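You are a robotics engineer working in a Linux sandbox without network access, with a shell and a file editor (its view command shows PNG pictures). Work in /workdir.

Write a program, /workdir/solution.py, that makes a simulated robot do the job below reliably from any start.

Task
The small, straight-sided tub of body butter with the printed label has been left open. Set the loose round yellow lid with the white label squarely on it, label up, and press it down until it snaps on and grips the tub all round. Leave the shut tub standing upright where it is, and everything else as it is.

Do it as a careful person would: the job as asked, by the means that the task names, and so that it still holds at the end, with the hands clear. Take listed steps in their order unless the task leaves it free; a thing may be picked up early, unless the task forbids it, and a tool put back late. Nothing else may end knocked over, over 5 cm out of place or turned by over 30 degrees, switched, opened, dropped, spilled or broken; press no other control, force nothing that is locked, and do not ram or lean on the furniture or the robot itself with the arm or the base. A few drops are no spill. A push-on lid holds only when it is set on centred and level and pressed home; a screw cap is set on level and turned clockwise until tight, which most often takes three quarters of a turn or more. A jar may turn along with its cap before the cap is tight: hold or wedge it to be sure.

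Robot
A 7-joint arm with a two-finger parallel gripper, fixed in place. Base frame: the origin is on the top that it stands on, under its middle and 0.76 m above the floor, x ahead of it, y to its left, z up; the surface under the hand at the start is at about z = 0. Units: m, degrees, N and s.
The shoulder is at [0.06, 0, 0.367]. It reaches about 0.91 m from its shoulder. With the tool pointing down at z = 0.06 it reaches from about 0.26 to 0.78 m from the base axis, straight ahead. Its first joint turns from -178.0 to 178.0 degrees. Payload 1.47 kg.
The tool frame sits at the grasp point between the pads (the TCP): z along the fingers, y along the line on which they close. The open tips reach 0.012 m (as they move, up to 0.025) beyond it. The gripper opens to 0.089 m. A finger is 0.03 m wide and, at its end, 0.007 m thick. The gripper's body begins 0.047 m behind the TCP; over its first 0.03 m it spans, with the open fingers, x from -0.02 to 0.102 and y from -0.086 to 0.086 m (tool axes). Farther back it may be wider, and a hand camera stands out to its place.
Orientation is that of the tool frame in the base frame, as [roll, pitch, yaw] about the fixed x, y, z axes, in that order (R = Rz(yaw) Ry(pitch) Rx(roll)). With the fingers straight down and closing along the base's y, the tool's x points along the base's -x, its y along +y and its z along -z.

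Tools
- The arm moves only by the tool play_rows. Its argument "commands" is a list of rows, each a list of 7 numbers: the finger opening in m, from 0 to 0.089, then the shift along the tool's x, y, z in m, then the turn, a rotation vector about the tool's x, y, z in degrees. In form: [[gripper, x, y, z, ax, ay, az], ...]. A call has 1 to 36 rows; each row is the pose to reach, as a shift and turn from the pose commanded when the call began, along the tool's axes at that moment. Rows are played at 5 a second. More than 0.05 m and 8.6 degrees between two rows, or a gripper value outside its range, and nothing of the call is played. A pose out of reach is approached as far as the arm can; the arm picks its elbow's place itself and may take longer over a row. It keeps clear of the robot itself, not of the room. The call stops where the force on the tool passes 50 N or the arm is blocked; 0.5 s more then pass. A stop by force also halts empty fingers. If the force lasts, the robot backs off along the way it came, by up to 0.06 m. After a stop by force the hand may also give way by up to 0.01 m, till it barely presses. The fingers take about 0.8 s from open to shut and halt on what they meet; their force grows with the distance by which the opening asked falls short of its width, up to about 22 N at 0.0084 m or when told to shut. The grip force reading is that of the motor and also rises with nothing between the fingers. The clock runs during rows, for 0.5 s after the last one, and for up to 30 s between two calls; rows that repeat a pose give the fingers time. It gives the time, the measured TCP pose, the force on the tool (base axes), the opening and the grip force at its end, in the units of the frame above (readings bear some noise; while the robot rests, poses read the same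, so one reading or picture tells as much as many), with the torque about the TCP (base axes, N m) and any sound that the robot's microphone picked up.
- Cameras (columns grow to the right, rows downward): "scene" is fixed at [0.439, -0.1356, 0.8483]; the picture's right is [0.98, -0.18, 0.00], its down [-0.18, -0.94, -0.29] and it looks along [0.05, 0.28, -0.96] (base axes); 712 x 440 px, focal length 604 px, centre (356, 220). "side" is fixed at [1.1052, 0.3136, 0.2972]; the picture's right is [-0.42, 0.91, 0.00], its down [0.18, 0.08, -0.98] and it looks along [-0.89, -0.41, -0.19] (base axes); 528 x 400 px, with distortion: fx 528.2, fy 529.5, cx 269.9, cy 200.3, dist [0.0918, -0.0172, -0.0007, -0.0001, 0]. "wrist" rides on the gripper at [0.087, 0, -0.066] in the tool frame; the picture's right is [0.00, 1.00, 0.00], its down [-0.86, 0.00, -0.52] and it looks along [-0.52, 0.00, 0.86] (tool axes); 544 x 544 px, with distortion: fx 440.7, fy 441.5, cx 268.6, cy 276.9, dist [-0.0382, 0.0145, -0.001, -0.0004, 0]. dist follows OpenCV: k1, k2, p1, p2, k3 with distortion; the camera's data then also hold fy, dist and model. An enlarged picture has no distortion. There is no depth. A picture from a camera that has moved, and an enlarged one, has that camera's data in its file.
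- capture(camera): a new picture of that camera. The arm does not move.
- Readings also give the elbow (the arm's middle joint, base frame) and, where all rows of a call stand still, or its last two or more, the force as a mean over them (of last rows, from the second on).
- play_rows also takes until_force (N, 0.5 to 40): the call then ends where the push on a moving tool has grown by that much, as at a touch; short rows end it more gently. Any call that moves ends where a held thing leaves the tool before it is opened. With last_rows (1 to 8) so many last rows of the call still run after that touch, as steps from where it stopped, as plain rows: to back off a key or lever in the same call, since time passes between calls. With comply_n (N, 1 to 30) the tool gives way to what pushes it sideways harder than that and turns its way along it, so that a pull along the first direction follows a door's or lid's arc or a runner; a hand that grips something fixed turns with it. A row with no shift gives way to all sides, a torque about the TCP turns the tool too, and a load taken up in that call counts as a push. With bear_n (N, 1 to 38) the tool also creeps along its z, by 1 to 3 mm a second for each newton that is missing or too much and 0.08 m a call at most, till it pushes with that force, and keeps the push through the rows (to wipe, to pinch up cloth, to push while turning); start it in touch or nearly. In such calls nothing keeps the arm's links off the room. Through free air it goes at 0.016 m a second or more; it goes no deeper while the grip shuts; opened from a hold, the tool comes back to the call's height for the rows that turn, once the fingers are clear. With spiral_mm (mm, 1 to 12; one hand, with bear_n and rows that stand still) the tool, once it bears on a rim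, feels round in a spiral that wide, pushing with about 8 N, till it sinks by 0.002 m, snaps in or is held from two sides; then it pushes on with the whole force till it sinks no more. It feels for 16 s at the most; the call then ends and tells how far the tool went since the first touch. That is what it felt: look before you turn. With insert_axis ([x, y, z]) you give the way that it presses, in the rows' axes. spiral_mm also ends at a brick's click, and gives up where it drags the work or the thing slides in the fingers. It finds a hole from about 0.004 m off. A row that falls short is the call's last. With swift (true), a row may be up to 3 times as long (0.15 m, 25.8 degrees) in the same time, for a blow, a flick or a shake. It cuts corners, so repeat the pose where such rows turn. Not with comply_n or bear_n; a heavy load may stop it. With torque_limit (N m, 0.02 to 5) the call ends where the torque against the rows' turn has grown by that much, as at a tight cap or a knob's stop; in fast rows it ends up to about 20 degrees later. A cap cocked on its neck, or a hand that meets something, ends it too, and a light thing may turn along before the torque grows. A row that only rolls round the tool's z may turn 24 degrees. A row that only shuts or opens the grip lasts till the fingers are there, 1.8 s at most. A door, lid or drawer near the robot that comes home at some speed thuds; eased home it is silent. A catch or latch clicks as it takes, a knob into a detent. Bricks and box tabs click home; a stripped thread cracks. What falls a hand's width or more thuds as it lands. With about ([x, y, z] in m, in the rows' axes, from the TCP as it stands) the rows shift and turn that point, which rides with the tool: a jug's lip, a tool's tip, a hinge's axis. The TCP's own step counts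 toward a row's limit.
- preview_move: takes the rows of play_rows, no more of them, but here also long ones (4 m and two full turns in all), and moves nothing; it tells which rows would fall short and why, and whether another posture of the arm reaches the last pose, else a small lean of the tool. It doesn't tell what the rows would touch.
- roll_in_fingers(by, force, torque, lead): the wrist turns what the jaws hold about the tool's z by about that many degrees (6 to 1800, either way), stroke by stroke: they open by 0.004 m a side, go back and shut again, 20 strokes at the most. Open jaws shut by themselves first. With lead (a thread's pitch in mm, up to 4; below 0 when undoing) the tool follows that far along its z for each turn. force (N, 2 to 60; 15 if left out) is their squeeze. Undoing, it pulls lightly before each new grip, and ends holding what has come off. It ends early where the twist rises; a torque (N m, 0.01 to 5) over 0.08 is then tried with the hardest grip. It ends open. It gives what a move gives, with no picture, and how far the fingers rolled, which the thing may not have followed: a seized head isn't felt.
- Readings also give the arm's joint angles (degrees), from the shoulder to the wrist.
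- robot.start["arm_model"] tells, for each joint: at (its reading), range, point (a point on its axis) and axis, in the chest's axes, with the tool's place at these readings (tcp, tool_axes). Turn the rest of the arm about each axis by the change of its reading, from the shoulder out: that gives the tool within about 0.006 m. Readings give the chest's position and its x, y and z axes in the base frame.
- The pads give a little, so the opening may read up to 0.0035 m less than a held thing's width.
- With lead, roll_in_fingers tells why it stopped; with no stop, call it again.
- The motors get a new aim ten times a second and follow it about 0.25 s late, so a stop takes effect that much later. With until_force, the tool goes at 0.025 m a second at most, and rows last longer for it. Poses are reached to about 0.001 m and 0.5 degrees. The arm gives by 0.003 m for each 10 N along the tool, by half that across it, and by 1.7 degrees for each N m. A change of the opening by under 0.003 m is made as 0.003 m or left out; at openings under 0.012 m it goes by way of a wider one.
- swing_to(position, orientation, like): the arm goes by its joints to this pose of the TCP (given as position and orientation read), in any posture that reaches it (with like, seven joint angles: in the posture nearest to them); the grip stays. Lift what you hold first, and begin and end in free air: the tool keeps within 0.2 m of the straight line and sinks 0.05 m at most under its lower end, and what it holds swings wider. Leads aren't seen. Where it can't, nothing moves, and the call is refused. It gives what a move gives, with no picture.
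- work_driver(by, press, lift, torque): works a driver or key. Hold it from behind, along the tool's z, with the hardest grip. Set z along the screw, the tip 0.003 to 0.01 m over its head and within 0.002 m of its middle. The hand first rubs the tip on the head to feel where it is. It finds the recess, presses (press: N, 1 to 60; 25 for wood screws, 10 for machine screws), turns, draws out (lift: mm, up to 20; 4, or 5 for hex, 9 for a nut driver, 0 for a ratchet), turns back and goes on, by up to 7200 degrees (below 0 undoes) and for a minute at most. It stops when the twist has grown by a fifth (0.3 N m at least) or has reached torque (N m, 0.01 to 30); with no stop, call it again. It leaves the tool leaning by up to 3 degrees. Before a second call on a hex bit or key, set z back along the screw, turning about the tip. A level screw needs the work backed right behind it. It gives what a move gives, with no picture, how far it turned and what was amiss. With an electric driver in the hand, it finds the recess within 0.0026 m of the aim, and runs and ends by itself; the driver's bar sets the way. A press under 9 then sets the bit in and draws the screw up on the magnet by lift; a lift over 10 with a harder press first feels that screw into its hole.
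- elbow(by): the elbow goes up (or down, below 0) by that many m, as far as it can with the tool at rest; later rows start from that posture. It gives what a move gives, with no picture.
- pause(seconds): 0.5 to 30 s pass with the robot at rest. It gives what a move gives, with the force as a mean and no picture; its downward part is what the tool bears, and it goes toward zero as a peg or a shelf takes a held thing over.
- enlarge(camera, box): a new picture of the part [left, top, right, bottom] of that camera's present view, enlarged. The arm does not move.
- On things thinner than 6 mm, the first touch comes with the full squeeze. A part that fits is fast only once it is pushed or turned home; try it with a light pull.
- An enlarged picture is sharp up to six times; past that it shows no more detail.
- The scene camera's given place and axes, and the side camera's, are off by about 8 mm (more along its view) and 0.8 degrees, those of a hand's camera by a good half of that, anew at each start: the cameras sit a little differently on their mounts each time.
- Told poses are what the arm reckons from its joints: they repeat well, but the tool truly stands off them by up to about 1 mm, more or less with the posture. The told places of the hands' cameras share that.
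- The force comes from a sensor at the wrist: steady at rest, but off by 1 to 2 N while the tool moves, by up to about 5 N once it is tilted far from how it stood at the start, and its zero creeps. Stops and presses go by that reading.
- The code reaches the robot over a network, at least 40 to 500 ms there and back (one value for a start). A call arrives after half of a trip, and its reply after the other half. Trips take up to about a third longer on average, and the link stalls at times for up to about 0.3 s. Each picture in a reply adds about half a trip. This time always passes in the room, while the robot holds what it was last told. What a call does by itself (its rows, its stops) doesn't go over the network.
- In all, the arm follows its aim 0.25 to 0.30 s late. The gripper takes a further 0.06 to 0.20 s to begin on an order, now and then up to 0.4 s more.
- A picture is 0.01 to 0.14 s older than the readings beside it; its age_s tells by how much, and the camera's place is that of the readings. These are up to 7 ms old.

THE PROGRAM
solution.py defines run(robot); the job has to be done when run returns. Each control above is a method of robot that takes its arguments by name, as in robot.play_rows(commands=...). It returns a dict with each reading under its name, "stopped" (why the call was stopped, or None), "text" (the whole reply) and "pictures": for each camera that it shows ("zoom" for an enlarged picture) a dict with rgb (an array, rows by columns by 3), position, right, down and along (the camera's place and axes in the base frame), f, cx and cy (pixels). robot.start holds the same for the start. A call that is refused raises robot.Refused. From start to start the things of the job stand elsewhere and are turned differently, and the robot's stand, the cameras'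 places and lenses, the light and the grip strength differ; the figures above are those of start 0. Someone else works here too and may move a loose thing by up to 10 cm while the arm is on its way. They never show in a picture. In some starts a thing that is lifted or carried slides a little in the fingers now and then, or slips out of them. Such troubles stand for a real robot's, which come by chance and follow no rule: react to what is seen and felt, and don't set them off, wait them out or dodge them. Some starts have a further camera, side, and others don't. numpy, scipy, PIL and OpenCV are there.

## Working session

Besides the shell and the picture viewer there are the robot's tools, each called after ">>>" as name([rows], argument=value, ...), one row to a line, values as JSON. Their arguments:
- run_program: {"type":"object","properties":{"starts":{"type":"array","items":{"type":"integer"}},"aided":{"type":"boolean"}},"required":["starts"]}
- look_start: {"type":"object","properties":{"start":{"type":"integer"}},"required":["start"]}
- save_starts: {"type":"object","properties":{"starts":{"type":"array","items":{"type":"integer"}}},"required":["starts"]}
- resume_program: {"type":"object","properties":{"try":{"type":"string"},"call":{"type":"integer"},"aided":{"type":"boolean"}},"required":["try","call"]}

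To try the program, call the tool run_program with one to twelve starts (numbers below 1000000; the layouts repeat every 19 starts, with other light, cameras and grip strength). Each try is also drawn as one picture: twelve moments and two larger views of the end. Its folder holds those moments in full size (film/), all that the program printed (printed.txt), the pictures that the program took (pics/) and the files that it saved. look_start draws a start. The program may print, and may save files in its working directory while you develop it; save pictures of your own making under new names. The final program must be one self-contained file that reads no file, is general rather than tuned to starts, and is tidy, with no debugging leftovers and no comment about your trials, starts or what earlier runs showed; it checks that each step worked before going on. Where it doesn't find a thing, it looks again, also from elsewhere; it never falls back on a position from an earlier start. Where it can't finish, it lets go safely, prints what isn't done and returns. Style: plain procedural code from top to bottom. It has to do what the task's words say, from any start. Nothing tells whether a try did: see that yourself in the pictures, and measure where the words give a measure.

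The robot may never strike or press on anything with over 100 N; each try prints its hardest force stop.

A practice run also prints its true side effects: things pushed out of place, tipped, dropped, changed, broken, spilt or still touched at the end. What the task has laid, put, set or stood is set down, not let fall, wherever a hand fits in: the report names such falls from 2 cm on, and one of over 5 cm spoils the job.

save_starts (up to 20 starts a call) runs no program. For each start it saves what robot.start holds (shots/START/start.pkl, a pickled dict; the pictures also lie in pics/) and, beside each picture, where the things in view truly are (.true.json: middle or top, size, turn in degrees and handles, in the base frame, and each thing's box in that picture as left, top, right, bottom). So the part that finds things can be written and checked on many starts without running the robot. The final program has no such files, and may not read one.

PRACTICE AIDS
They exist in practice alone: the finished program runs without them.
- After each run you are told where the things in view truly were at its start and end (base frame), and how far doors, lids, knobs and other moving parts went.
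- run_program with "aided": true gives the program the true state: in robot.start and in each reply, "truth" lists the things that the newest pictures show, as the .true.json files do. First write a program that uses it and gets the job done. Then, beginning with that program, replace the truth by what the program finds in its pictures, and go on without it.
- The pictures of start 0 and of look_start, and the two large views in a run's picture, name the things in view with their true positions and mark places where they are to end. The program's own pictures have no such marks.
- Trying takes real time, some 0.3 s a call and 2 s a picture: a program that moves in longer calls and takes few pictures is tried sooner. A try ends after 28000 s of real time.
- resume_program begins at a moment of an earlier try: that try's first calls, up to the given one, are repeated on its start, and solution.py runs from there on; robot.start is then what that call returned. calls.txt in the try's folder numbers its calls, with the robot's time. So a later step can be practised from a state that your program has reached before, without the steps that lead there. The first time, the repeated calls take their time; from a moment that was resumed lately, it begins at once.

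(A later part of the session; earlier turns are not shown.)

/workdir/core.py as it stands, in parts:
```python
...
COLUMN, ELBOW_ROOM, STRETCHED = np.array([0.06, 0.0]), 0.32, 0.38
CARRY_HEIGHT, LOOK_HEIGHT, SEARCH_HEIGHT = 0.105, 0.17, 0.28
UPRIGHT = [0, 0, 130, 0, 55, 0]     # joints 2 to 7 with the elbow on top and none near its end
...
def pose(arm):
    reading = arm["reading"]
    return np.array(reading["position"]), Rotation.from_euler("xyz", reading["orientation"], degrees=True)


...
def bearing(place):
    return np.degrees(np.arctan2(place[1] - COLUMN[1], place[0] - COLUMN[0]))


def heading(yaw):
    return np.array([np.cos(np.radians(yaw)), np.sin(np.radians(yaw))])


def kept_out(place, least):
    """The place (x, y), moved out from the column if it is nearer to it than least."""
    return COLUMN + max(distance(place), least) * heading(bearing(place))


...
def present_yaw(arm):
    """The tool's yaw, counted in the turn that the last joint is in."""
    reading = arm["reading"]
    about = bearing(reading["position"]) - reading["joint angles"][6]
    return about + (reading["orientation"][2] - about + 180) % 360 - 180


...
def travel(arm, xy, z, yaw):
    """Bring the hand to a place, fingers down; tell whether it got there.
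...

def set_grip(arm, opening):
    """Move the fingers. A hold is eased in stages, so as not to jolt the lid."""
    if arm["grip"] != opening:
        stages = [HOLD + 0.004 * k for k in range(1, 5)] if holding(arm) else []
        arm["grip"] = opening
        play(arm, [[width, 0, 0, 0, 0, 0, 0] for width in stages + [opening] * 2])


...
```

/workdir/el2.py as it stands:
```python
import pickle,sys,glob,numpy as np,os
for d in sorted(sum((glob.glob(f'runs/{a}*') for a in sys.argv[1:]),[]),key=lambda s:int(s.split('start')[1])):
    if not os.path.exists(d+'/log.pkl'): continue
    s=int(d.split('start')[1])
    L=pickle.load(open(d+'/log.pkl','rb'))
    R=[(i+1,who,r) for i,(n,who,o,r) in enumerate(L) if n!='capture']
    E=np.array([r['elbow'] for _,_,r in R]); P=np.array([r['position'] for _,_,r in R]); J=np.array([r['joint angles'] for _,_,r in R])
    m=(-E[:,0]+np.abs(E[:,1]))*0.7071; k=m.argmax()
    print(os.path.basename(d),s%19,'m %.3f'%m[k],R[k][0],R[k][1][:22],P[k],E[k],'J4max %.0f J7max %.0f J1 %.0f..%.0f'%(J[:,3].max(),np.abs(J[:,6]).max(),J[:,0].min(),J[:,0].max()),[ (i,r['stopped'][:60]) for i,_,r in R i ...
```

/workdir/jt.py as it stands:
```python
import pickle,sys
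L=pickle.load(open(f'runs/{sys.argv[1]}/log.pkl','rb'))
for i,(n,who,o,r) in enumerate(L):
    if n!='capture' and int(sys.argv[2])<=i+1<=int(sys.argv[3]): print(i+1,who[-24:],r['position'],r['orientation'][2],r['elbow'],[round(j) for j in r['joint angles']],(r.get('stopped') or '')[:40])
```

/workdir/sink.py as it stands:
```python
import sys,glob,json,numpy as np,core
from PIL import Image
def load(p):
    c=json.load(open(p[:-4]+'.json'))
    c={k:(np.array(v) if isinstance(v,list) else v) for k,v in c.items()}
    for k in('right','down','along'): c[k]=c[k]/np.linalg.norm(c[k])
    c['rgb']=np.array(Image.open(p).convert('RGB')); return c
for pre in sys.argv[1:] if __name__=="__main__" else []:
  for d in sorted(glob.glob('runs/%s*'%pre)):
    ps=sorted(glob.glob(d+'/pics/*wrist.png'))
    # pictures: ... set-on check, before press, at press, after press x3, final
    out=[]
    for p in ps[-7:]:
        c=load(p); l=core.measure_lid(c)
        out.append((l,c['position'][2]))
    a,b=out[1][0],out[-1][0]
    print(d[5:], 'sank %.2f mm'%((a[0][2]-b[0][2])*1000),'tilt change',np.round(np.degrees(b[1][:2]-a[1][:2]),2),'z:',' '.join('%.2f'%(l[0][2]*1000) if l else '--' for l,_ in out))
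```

>>> run_program(starts=[7023,14,3809,7,9,15,17,18])

```text
start 7023: the program ran to its end; ended at 126 s after 64 calls; force stops 0; side effects: none; picture: runs/070_start7023/film.png
truly, at the start (base frame, m): body butter middle [0.638, 0.329, 0.025], turned 150.0 degrees; lid middle [0.6, 0.02, 0.005], turned 0.0 degrees; highlighter middle [0.35, 0.256, 0.008], turned 172.0 degrees; highlighter middle [0.324, 0.25, 0.008], turned 177.0 degrees; highlighter middle [0.298, 0.244, 0.008], turned -178.0 degrees; sponge middle [0.18, 0.17, 0.013]
truly, at the end (base frame, m): body butter middle [0.641, 0.33, 0.025], turned 150.0 degrees; lid middle [0.641, 0.33, 0.048], turned 28.0 degrees; crusted cream lip oil cap middle [0.815, 0.309, 0.008], turned 171.0 degrees; crusted cream lip oil middle [0.819, 0.333, 0.008], turned 171.0 degrees; crusted white lip tint cap middle [0.834, 0.311, 0.006], turned 172.0 degrees; crusted white lip tint middle [0.838, 0.337, 0.006], turned 172.0 degrees; long red black-cap lip gloss middle [0.861, 0.34, 0.008], turned 173.0 degrees; short pink black-cap lip gloss cap middle [0.872, 0.298, 0.008], turned 173.0 degrees; short pink black-cap lip gloss middle [0.875, 0.322, 0.008], turned 173.0 degrees; pink-cap lip gloss middle [0.892, 0.312, 0.007], turned 176.0 degrees; pink-cap lip gloss cap middle [0.89, 0.284, 0.007], turned 176.0 degrees; white earphone case lid middle [0.375, 0.4, 0.021], turned to -0.0 degrees (shut 0.0, open 115.0); panda figure middle [0.463, 0.539, 0.039], turned 0.0 degrees; frosted-cap lip tint middle [0.91, 0.327, 0.009], turned 176.0 degrees; frosted-cap lip tint cap middle [0.908, 0.303, 0.009], turned 176.0 degrees; white earphone case middle [0.375, 0.4, 0.007], turned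 25.0 degrees
truly, parts that move: white earphone case lid turns from 0 (shut) to 115 (open) degrees: -0 at the start, -0 to -0 on the way, -0 at the end
At a light pull the lid bears 1.9 N.
Done: the lid is snapped onto the tub.

start 14: the program ran to its end; ended at 134 s after 64 calls; force stops 0; side effects: none; picture: runs/070_start14/film.png
truly, at the start (base frame, m): body butter middle [0.557, 0.335, 0.025], turned -28.0 degrees; lid middle [0.55, 0.02, 0.005], turned 0.0 degrees; highlighter middle [0.3, 0.256, 0.008], turned 172.0 degrees; highlighter middle [0.274, 0.25, 0.008], turned 177.0 degrees; highlighter middle [0.248, 0.244, 0.008], turned -178.0 degrees
truly, at the end (base frame, m): body butter middle [0.558, 0.335, 0.025], turned -28.0 degrees; lid middle [0.558, 0.335, 0.048], turned 33.0 degrees; crusted cream lip oil cap middle [0.765, 0.309, 0.008], turned 171.0 degrees; crusted cream lip oil middle [0.769, 0.333, 0.008], turned 171.0 degrees; crusted white lip tint cap middle [0.784, 0.311, 0.006], turned 172.0 degrees; crusted white lip tint middle [0.788, 0.337, 0.006], turned 172.0 degrees; white earphone case lid middle [0.325, 0.4, 0.021], turned to -0.0 degrees (shut 0.0, open 115.0); panda figure middle [0.413, 0.539, 0.039], turned 0.0 degrees; white earphone case middle [0.325, 0.4, 0.007], turned 25.0 degrees; long red black-cap lip gloss cap middle [0.808, 0.315, 0.008], turned 173.0 degrees; yellow highlighter cap middle [0.307, 0.301, 0.007], turned 172.0 degrees; long red black-cap lip gloss middle [0.811, 0.34, 0.008], turned 173.0 degrees; short pink black-cap lip gloss cap middle [0.822, 0.298, 0.008], turned 173.0 degrees; short pink black-cap lip gloss middle [0.825, 0.322, 0.008], turned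 173.0 degrees; highlighter middle [0.3, 0.256, 0.008], turned 172.0 degrees; yellow duck figure middle [0.317, 0.488, 0.028], turned 30.0 degrees
truly, parts that move: white earphone case lid turns from 0 (shut) to 115 (open) degrees: -0 at the start, -0 to -0 on the way, -0 at the end; lilac pill case lid turns from 0 (shut) to 115 (open) degrees: -0 at the start, -0 to -0 on the way, -0 at the end
At a light pull the lid bears 2.0 N.
Done: the lid is snapped onto the tub.

start 3809: the program ran to its end; ended at 123 s after 67 calls; force stops 0; side effects: none; picture: runs/070_start3809/film.png
truly, at the start (base frame, m): body butter middle [0.31, 0.071, 0.025], turned 98.0 degrees; sponge middle [0.424, -0.17, 0.013]; face cloth middle [0.603, -0.326, 0.003], its own corners [[0.777, -0.321, 0.007], [0.613, -0.16, 0.003], [0.445, -0.326, 0.004], [0.61, -0.487, 0.003]], 100% lying open; highlighter middle [0.288, -0.139, 0.008], turned -43.0 degrees; highlighter middle [0.266, -0.125, 0.008], turned -48.0 degrees; green highlighter cap middle [0.257, -0.172, 0.007], turned -43.0 degrees; highlighter middle [0.243, -0.11, 0.008], turned -53.0 degrees; pink highlighter cap middle [0.231, -0.155, 0.007], turned -48.0 degrees; small white dish middle [0.271, -0.323, 0.015], turned 135.0 degrees; yellow highlighter cap middle [0.207, -0.137, 0.007], turned -53.0 degrees; cotton bud box lid middle [0.41, -0.453, 0.018], turned 143.0 degrees; cotton bud box middle [0.41, -0.453, 0.009], turned 143.0 degrees; cotton bud middle [0.408, -0.454, 0.007], turned 143.0 degrees; cotton bud middle [0.405, -0.461, 0.007], turned 143.0 degrees; cotton bud middle [0.4, -0.465, 0.007], turned 143.0 degrees
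truly, at the end (base frame, m): body butter middle [0.307, 0.071, 0.025], turned 97.0 degrees; lid middle [0.307, 0.071, 0.048], turned 52.0 degrees; highlighter middle [0.243, -0.11, 0.008], turned -53.0 degrees; highlighter middle [0.266, -0.125, 0.008], turned -48.0 degrees; highlighter middle [0.288, -0.139, 0.008], turned -43.0 degrees; sponge middle [0.424, -0.17, 0.013]; yellow highlighter cap middle [0.207, -0.137, 0.007], turned -53.0 degrees; pink highlighter cap middle [0.231, -0.155, 0.007], turned -48.0 degrees; green highlighter cap middle [0.257, -0.172, 0.007], turned -43.0 degrees; white earphone case lid middle [0.124, -0.194, 0.021], turned to -0.0 degrees (shut 0.0, open 115.0); white earphone case middle [0.124, -0.194, 0.007], turned 160.0 degrees
truly, parts that move: white earphone case lid turns from 0 (shut) to 115 (open) degrees: -0 at the start, -0 to -0 on the way, -0 at the end
At a light pull the lid bears 1.7 N.
Done: the lid is snapped onto the tub.

start 7: the program ran to its end; ended at 109 s after 66 calls; force stops 0; side effects: none; picture: runs/070_start7/film.png
truly, at the start (base frame, m): body butter middle [0.291, 0.074, 0.025], turned -58.0 degrees; lid middle [0.233, 0.233, 0.005], turned 135.0 degrees; black lipstick middle [-0.165, 0.352, 0.01], turned 59.0 degrees
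truly, at the end (base frame, m): body butter middle [0.288, 0.074, 0.025], turned -59.0 degrees; lid middle [0.288, 0.074, 0.048], turned 54.0 degrees; highlighter middle [0.243, -0.11, 0.008], turned -53.0 degrees; highlighter middle [0.266, -0.125, 0.008], turned -48.0 degrees; highlighter middle [0.288, -0.139, 0.008], turned -43.0 degrees; sponge middle [0.424, -0.17, 0.013]; yellow highlighter cap middle [0.207, -0.137, 0.007], turned -53.0 degrees; green highlighter cap middle [0.257, -0.172, 0.007], turned -43.0 degrees; white earphone case lid middle [0.124, -0.194, 0.021], turned to -0.0 degrees (shut 0.0, open 115.0); white earphone case middle [0.124, -0.194, 0.007], turned 160.0 degrees
truly, parts that move: white earphone case lid turns from 0 (shut) to 115 (open) degrees: -0 at the start, -0 to -0 on the way, -0 at the end
At a light pull the lid bears 1.8 N.
Done: the lid is snapped onto the tub.

start 9: the program ran to its end; ended at 113 s after 67 calls; force stops 0; side effects: none; picture: runs/070_start9/film.png
truly, at the start (base frame, m): body butter middle [0.31, 0.071, 0.025], turned 98.0 degrees; sponge middle [0.424, -0.17, 0.013]; highlighter middle [0.288, -0.139, 0.008], turned -43.0 degrees; highlighter middle [0.266, -0.125, 0.008], turned -48.0 degrees; highlighter middle [0.243, -0.11, 0.008], turned -53.0 degrees; green highlighter cap middle [0.257, -0.172, 0.007], turned -43.0 degrees; pink highlighter cap middle [0.231, -0.155, 0.007], turned -48.0 degrees; yellow highlighter cap middle [0.207, -0.137, 0.007], turned -53.0 degrees; face cloth middle [0.603, -0.326, 0.003], its own corners [[0.777, -0.321, 0.007], [0.613, -0.16, 0.003], [0.445, -0.326, 0.004], [0.61, -0.487, 0.003]], 100% lying open; small white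 dish middle [0.271, -0.323, 0.015], turned 135.0 degrees; white earphone case lid middle [0.124, -0.194, 0.021], turned to -0.0 degrees (shut 0.0, open 115.0); white earphone case middle [0.124, -0.194, 0.007], turned 160.0 degrees
truly, at the end (base frame, m): body butter middle [0.308, 0.07, 0.025], turned 98.0 degrees; lid middle [0.308, 0.07, 0.048], turned 95.0 degrees; highlighter middle [0.243, -0.11, 0.008], turned -53.0 degrees; highlighter middle [0.266, -0.125, 0.008], turned -48.0 degrees; highlighter middle [0.288, -0.139, 0.008], turned -43.0 degrees; sponge middle [0.424, -0.17, 0.013]; yellow highlighter cap middle [0.207, -0.137, 0.007], turned -53.0 degrees; pink highlighter cap middle [0.231, -0.155, 0.007], turned -48.0 degrees; green highlighter cap middle [0.257, -0.172, 0.007], turned -43.0 degrees; white earphone case lid middle [0.124, -0.194, 0.021], turned to -0.0 degrees (shut 0.0, open 115.0); white earphone case middle [0.124, -0.194, 0.007], turned 160.0 degrees
truly, parts that move: white earphone case lid turns from 0 (shut) to 115 (open) degrees: -0 at the start, -0 to -0 on the way, -0 at the end
At a light pull the lid bears 1.7 N.
Done: the lid is snapped onto the tub.

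start 15: the program ran to its end; ended at 144 s after 76 calls; force stops 0; side effects: none; picture: runs/070_start15/film.png
truly, at the start (base frame, m): body butter middle [0.396, 0.042, 0.025], turned -122.0 degrees; lid middle [0.233, 0.163, 0.005], turned 135.0 degrees
truly, at the end (base frame, m): body butter middle [0.395, 0.042, 0.025], turned -122.0 degrees; lid middle [0.395, 0.042, 0.048], turned 64.0 degrees; highlighter middle [0.243, -0.181, 0.008], turned -53.0 degrees; highlighter middle [0.266, -0.195, 0.008], turned -48.0 degrees; highlighter middle [0.288, -0.21, 0.008], turned -43.0 degrees; sponge middle [0.424, -0.24, 0.013]; yellow highlighter cap middle [0.207, -0.208, 0.007], turned -53.0 degrees; pink highlighter cap middle [0.231, -0.226, 0.007], turned -48.0 degrees; green highlighter cap middle [0.257, -0.243, 0.007], turned -43.0 degrees; white earphone case lid middle [0.124, -0.265, 0.021], turned to -0.0 degrees (shut 0.0, open 115.0); white earphone case middle [0.124, -0.265, 0.007], turned 160.0 degrees
truly, parts that move: white earphone case lid turns from 0 (shut) to 115 (open) degrees: -0 at the start, -0 to -0 on the way, -0 at the end
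At a light pull the lid bears 1.8 N.
Done: the lid is snapped onto the tub.

start 17: the program ran to its end; ended at 135 s after 64 calls; force stops 0; side effects: none; picture: runs/070_start17/film.png
truly, at the start (base frame, m): body butter middle [0.309, 0.096, 0.025], turned -98.0 degrees; lid middle [0.55, 0.02, 0.005], turned 0.0 degrees
truly, at the end (base frame, m): body butter middle [0.307, 0.095, 0.025], turned -98.0 degrees; lid middle [0.307, 0.095, 0.048], turned 18.0 degrees; highlighter middle [0.3, 0.256, 0.008], turned 172.0 degrees; highlighter middle [0.274, 0.25, 0.008], turned 177.0 degrees; highlighter middle [0.248, 0.244, 0.008], turned -178.0 degrees; yellow highlighter cap middle [0.307, 0.301, 0.007], turned 172.0 degrees; pink highlighter cap middle [0.277, 0.296, 0.007], turned 177.0 degrees; green highlighter cap middle [0.247, 0.29, 0.007], turned -178.0 degrees; sponge middle [0.13, 0.17, 0.013]; white earphone case lid middle [0.325, 0.4, 0.021], turned to -0.0 degrees (shut 0.0, open 115.0); white earphone case middle [0.325, 0.4, 0.007], turned 25.0 degrees; small white dish middle [0.13, 0.297, 0.015], turned 0.0 degrees; yellow duck figure middle [0.317, 0.488, 0.028], turned 30.0 degrees
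truly, parts that move: white earphone case lid turns from 0 (shut) to 115 (open) degrees: -0 at the start, -0 to -0 on the way, -0 at the end
At a light pull the lid bears 1.5 N.
Done: the lid is snapped onto the tub.

start 18: the program ran to its end; ended at 123 s after 65 calls; force stops 0; side effects: none; picture: runs/070_start18/film.png
truly, at the start (base frame, m): body butter middle [0.309, 0.104, 0.025], turned 1.0 degrees; glue bottle cap middle [0.243, 0.538, 0.164], turned 20.0 degrees; glue bottle middle [0.243, 0.538, 0.125], turned 20.0 degrees; cream pot lid middle [0.243, 0.538, 0.075], turned 0.0 degrees; white earphone case lid middle [0.325, 0.4, 0.021], turned to -0.0 degrees (shut 0.0, open 115.0); white earphone case middle [0.325, 0.4, 0.007], turned 25.0 degrees; pink highlighter cap middle [0.277, 0.296, 0.007], turned 177.0 degrees; green highlighter cap middle [0.247, 0.29, 0.007], turned -178.0 degrees; red felt pen cap middle [0.131, 0.551, 0.114], turned 0.0 degrees; yellow highlighter cap middle [0.307, 0.301, 0.007], turned 172.0 degrees; yellow duck figure middle [0.317, 0.488, 0.028], turned 30.0 degrees; lilac pill case lid middle [0.322, 0.548, 0.062], turned to -0.0 degrees (shut 0.0, open 115.0); green felt pen cap middle [0.131, 0.562, 0.114], turned 0.0 degrees; cream-collared pot middle [0.243, 0.538, 0.038], turned 0.0 degrees; felt pen middle [0.16, 0.54, 0.065], turned 0.0 degrees; lilac pill case middle [0.322, 0.548, 0.049], turned 6.0 degrees
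truly, at the end (base frame, m): body butter middle [0.308, 0.104, 0.025], turned 1.0 degrees; lid middle [0.308, 0.104, 0.048], turned 20.0 degrees; highlighter middle [0.3, 0.256, 0.008], turned 172.0 degrees; highlighter middle [0.274, 0.25, 0.008], turned 177.0 degrees; highlighter middle [0.248, 0.244, 0.008], turned -178.0 degrees; yellow highlighter cap middle [0.307, 0.301, 0.007], turned 172.0 degrees; pink highlighter cap middle [0.277, 0.296, 0.007], turned 177.0 degrees; green highlighter cap middle [0.247, 0.29, 0.007], turned -178.0 degrees; sponge middle [0.13, 0.17, 0.013]; white earphone case lid middle [0.325, 0.4, 0.021], turned to -0.0 degrees (shut 0.0, open 115.0); white earphone case middle [0.325, 0.4, 0.007], turned 25.0 degrees; small white dish middle [0.1, 0.33, 0.015], turned 0.0 degrees; yellow duck figure middle [0.317, 0.488, 0.028], turned 30.0 degrees; glue bottle cap middle [0.243, 0.538, 0.164], turned 20.0 degrees; glue bottle middle [0.243, 0.538, 0.125], turned 20.0 degrees; lilac pill case lid middle [0.322, 0.548, 0.062], turned to -0.0 degrees (shut 0.0, open 115.0)
truly, parts that move: white earphone case lid turns from 0 (shut) to 115 (open) degrees: -0 at the start, -0 to -0 on the way, -0 at the end; lilac pill case lid turns from 0 (shut) to 115 (open) degrees: -0 at the start, -0 to -0 on the way, -0 at the end
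At a light pull the lid bears 1.9 N.
Done: the lid is snapped onto the tub.
```

```bash
cd /workdir && python el2.py 070; python sink.py 070; python jt.py 070_start7023 1 12
cat > exp22.py <<'E'

# ---- experiment: skip the first swing so that the fallback is needed
_sq=square_up
_n=[0]
def square_up(arm):
    _n[0]+=1
    if _n[0]==1: arm['reading']=arm['robot'].elbow(by=0.2)
    else: _sq(arm)
E
cat core.py exp22.py devtail.py > solution.py; sed -i 's/_n\[0\]/_cnt[0]/g; s/^_n=\[0\]/_cnt=[0]/' solution.py; python -c "import solution"
```

```text
070_start7 7 m -0.014 25 pick_lid>straddle_lid> [0.2341 0.2341 0.019 ] [0.1559 0.1368 0.6141] J4max 175 J7max 110 J1 32..69 []
070_start9 9 m 0.001 66 find_lid>travel>go_rou [0.368  0.0866 0.1702] [0.0431 0.044  0.6609] J4max 171 J7max 168 J1 -29..49 []
070_start14 14 m -0.002 1 <module>>square_up [0.4629 0.0028 0.3098] [0.054  0.051  0.6601] J4max 132 J7max 171 J1 -4..138 []
070_start15 15 m -0.022 8 calibrate>travel>go_ro [0.2555 0.1885 0.1298] [0.042  0.0109 0.6642] J4max 175 J7max 150 J1 3..47 [(27, 'stopped in row 7: the held thing left the tool; the commande')]
070_start17 17 m 0.009 63 find_lid>travel>go_rou [0.3584 0.1144 0.17  ] [0.036  0.0481 0.66  ] J4max 170 J7max 147 J1 -47..3 []
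070_start18 18 m -0.023 64 find_lid>travel>go_rou [0.3547 0.1242 0.1698] [ 0.071  -0.039   0.6621] J4max 170 J7max 118 J1 18..58 []
070_start3809 9 m 0.007 66 find_lid>travel>go_rou [0.3675 0.0886 0.1699] [0.041  0.051  0.6599] J4max 172 J7max 154 J1 -132..50 []
070_start7023 12 m 0.001 2 square_up>travel>go_ro [ 0.4619 -0.0301  0.2947] [0.0661 0.0681 0.6569] J4max 133 J7max 163 J1 -6..122 []
070_start14 sank 1.06 mm tilt change [-0.07  0.04] z: 39.82 39.74 -- 38.23 38.38 38.53 38.68
070_start15 sank 1.08 mm tilt change [-0.02 -0.  ] z: 39.90 39.90 -- 38.52 38.68 38.57 38.82
070_start17 sank 1.34 mm tilt change [-0.05  0.  ] z: 42.44 43.07 -- 41.26 41.22 41.33 41.73
070_start18 sank 1.16 mm tilt change [0.1  0.03] z: 45.32 44.80 -- 43.95 43.91 43.89 43.64
070_start3809 sank 1.08 mm tilt change [-0.09 -0.02] z: 41.85 41.65 -- 40.58 40.50 40.71 40.56
070_start7 sank 1.17 mm tilt change [0.02 0.03] z: 44.69 44.11 -- 43.26 43.01 43.43 42.94
070_start7023 sank 1.05 mm tilt change [-0.12  0.  ] z: 39.54 35.31 -- 37.05 37.64 38.30 34.26
070_start9 sank 1.30 mm tilt change [ 0.06 -0.01] z: 48.43 48.18 -- 47.00 47.11 47.31 46.87
1 <module>>square_up [0.4618, -0.0301, 0.2943] -179.9 [0.0661, 0.0669, 0.6568] [122, 17, -129, 133, 15, 58, 163] 
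2 re_up>travel>go_round>go [0.4619, -0.0301, 0.2947] -179.9 [0.0661, 0.0681, 0.6569] [122, 17, -129, 133, 16, 58, 163] 
3 <module>>square_up [0.4786, -0.0316, 0.3004] -4.3 [0.073, -0.0021, 0.6641] [-3, -8, -2, 130, 0, 58, 0] 
4 d_lid>travel>go_round>go [0.6, 0.0143, 0.1695] 1.5 [0.2308, 0.0029, 0.6099] [1, 25, 1, 111, -1, 44, 1] 
6 brate>travel>go_round>go [0.5943, 0.0222, 0.13] 47.3 [0.2471, -0.0122, 0.598] [-6, 29, 9, 113, -7, 38, -40] 
8 brate>travel>go_round>go [0.5934, 0.0222, 0.1301] -42.2 [0.2449, 0.025, 0.5991] [10, 29, -8, 114, 6, 38, 40] 
10 brate>travel>go_round>go [0.5941, 0.0226, 0.1501] 2.3 [0.2369, 0.007, 0.606] [2, 26, 0, 113, 0, 41, 0] 
12 brate>travel>go_round>go [0.5935, 0.0227, 0.0848] 2.3 [0.269, 0.0089, 0.5791] [2, 34, 0, 113, 0, 33, 0] 
```

>>> run_program(starts=[7023])

```text
start 7023: the program ran to its end; ended at 222 s after 104 calls; force stops 0; side effects: none; picture: runs/071_start7023/film.png
truly, at the start (base frame, m): body butter middle [0.638, 0.329, 0.025], turned 150.0 degrees; lid middle [0.6, 0.02, 0.005], turned 0.0 degrees; highlighter middle [0.35, 0.256, 0.008], turned 172.0 degrees; highlighter middle [0.324, 0.25, 0.008], turned 177.0 degrees; highlighter middle [0.298, 0.244, 0.008], turned -178.0 degrees; sponge middle [0.18, 0.17, 0.013]
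truly, at the end (base frame, m): body butter middle [0.639, 0.331, 0.025], turned 149.0 degrees; lid middle [0.639, 0.331, 0.048], turned 28.0 degrees; crusted cream lip oil cap middle [0.815, 0.309, 0.008], turned 171.0 degrees; crusted cream lip oil middle [0.819, 0.333, 0.008], turned 171.0 degrees; crusted white lip tint cap middle [0.834, 0.311, 0.006], turned 172.0 degrees; crusted white lip tint middle [0.838, 0.337, 0.006], turned 172.0 degrees; long red black-cap lip gloss middle [0.861, 0.34, 0.008], turned 173.0 degrees; short pink black-cap lip gloss cap middle [0.872, 0.298, 0.008], turned 173.0 degrees; short pink black-cap lip gloss middle [0.875, 0.322, 0.008], turned 173.0 degrees; pink-cap lip gloss middle [0.892, 0.312, 0.007], turned 176.0 degrees; pink-cap lip gloss cap middle [0.89, 0.284, 0.007], turned 176.0 degrees; white earphone case lid middle [0.375, 0.4, 0.021], turned to -0.0 degrees (shut 0.0, open 115.0); panda figure middle [0.463, 0.539, 0.039], turned 0.0 degrees; frosted-cap lip tint middle [0.91, 0.327, 0.009], turned 176.0 degrees; frosted-cap lip tint cap middle [0.908, 0.303, 0.009], turned 176.0 degrees; white earphone case middle [0.375, 0.4, 0.007], turned 25.0 degrees
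truly, parts that move: white earphone case lid turns from 0 (shut) to 115 (open) degrees: -0 at the start, -0 to -0 on the way, -0 at the end
At a light pull the lid bears 1.8 N.
Done: the lid is snapped onto the tub.
```

```bash
cd /workdir && python - <<'E'
s=open('core.py').read()
old=s[s.index('def square_up(arm):'):s.index('def set_grip(arm, opening):')]
new='''def square_up(arm):
    """Raise the empty hand and, if it gets clear of the things, swing the arm upright."""
    robot = arm["robot"]
    arm["reading"] = robot.elbow(by=0.2)
    here = pose(arm)[0]
    angle = float(bearing(here))
    travel(arm, kept_out(here, STRETCHED), max(here[2], SEARCH_HEIGHT), present_yaw(arm))
    if pose(arm)[0][2] < SEARCH_HEIGHT - 0.03:
        return
    try:
        arm["reading"] = robot.swing_to(position=np.r_[COLUMN + 0.42 * heading(angle), 0.3].tolist(),
                                        orientation=[180, 0, angle], like=[angle] + UPRIGHT)
    except robot.Refused as refusal:
        print(f"The arm stays in its present posture: {refusal}")


'''
s=s.replace(old,new)
open('core.py','w').write(s)
E
cp core.py core_v10.py; cp core.py solution.py; python -c "import solution"; python -m pyflakes solution.py 2>/dev/null; grep -n "open(\|truth\|pickle\|start [0-9]" solution.py; wc -l solution.py
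```

```text
701 solution.py
```

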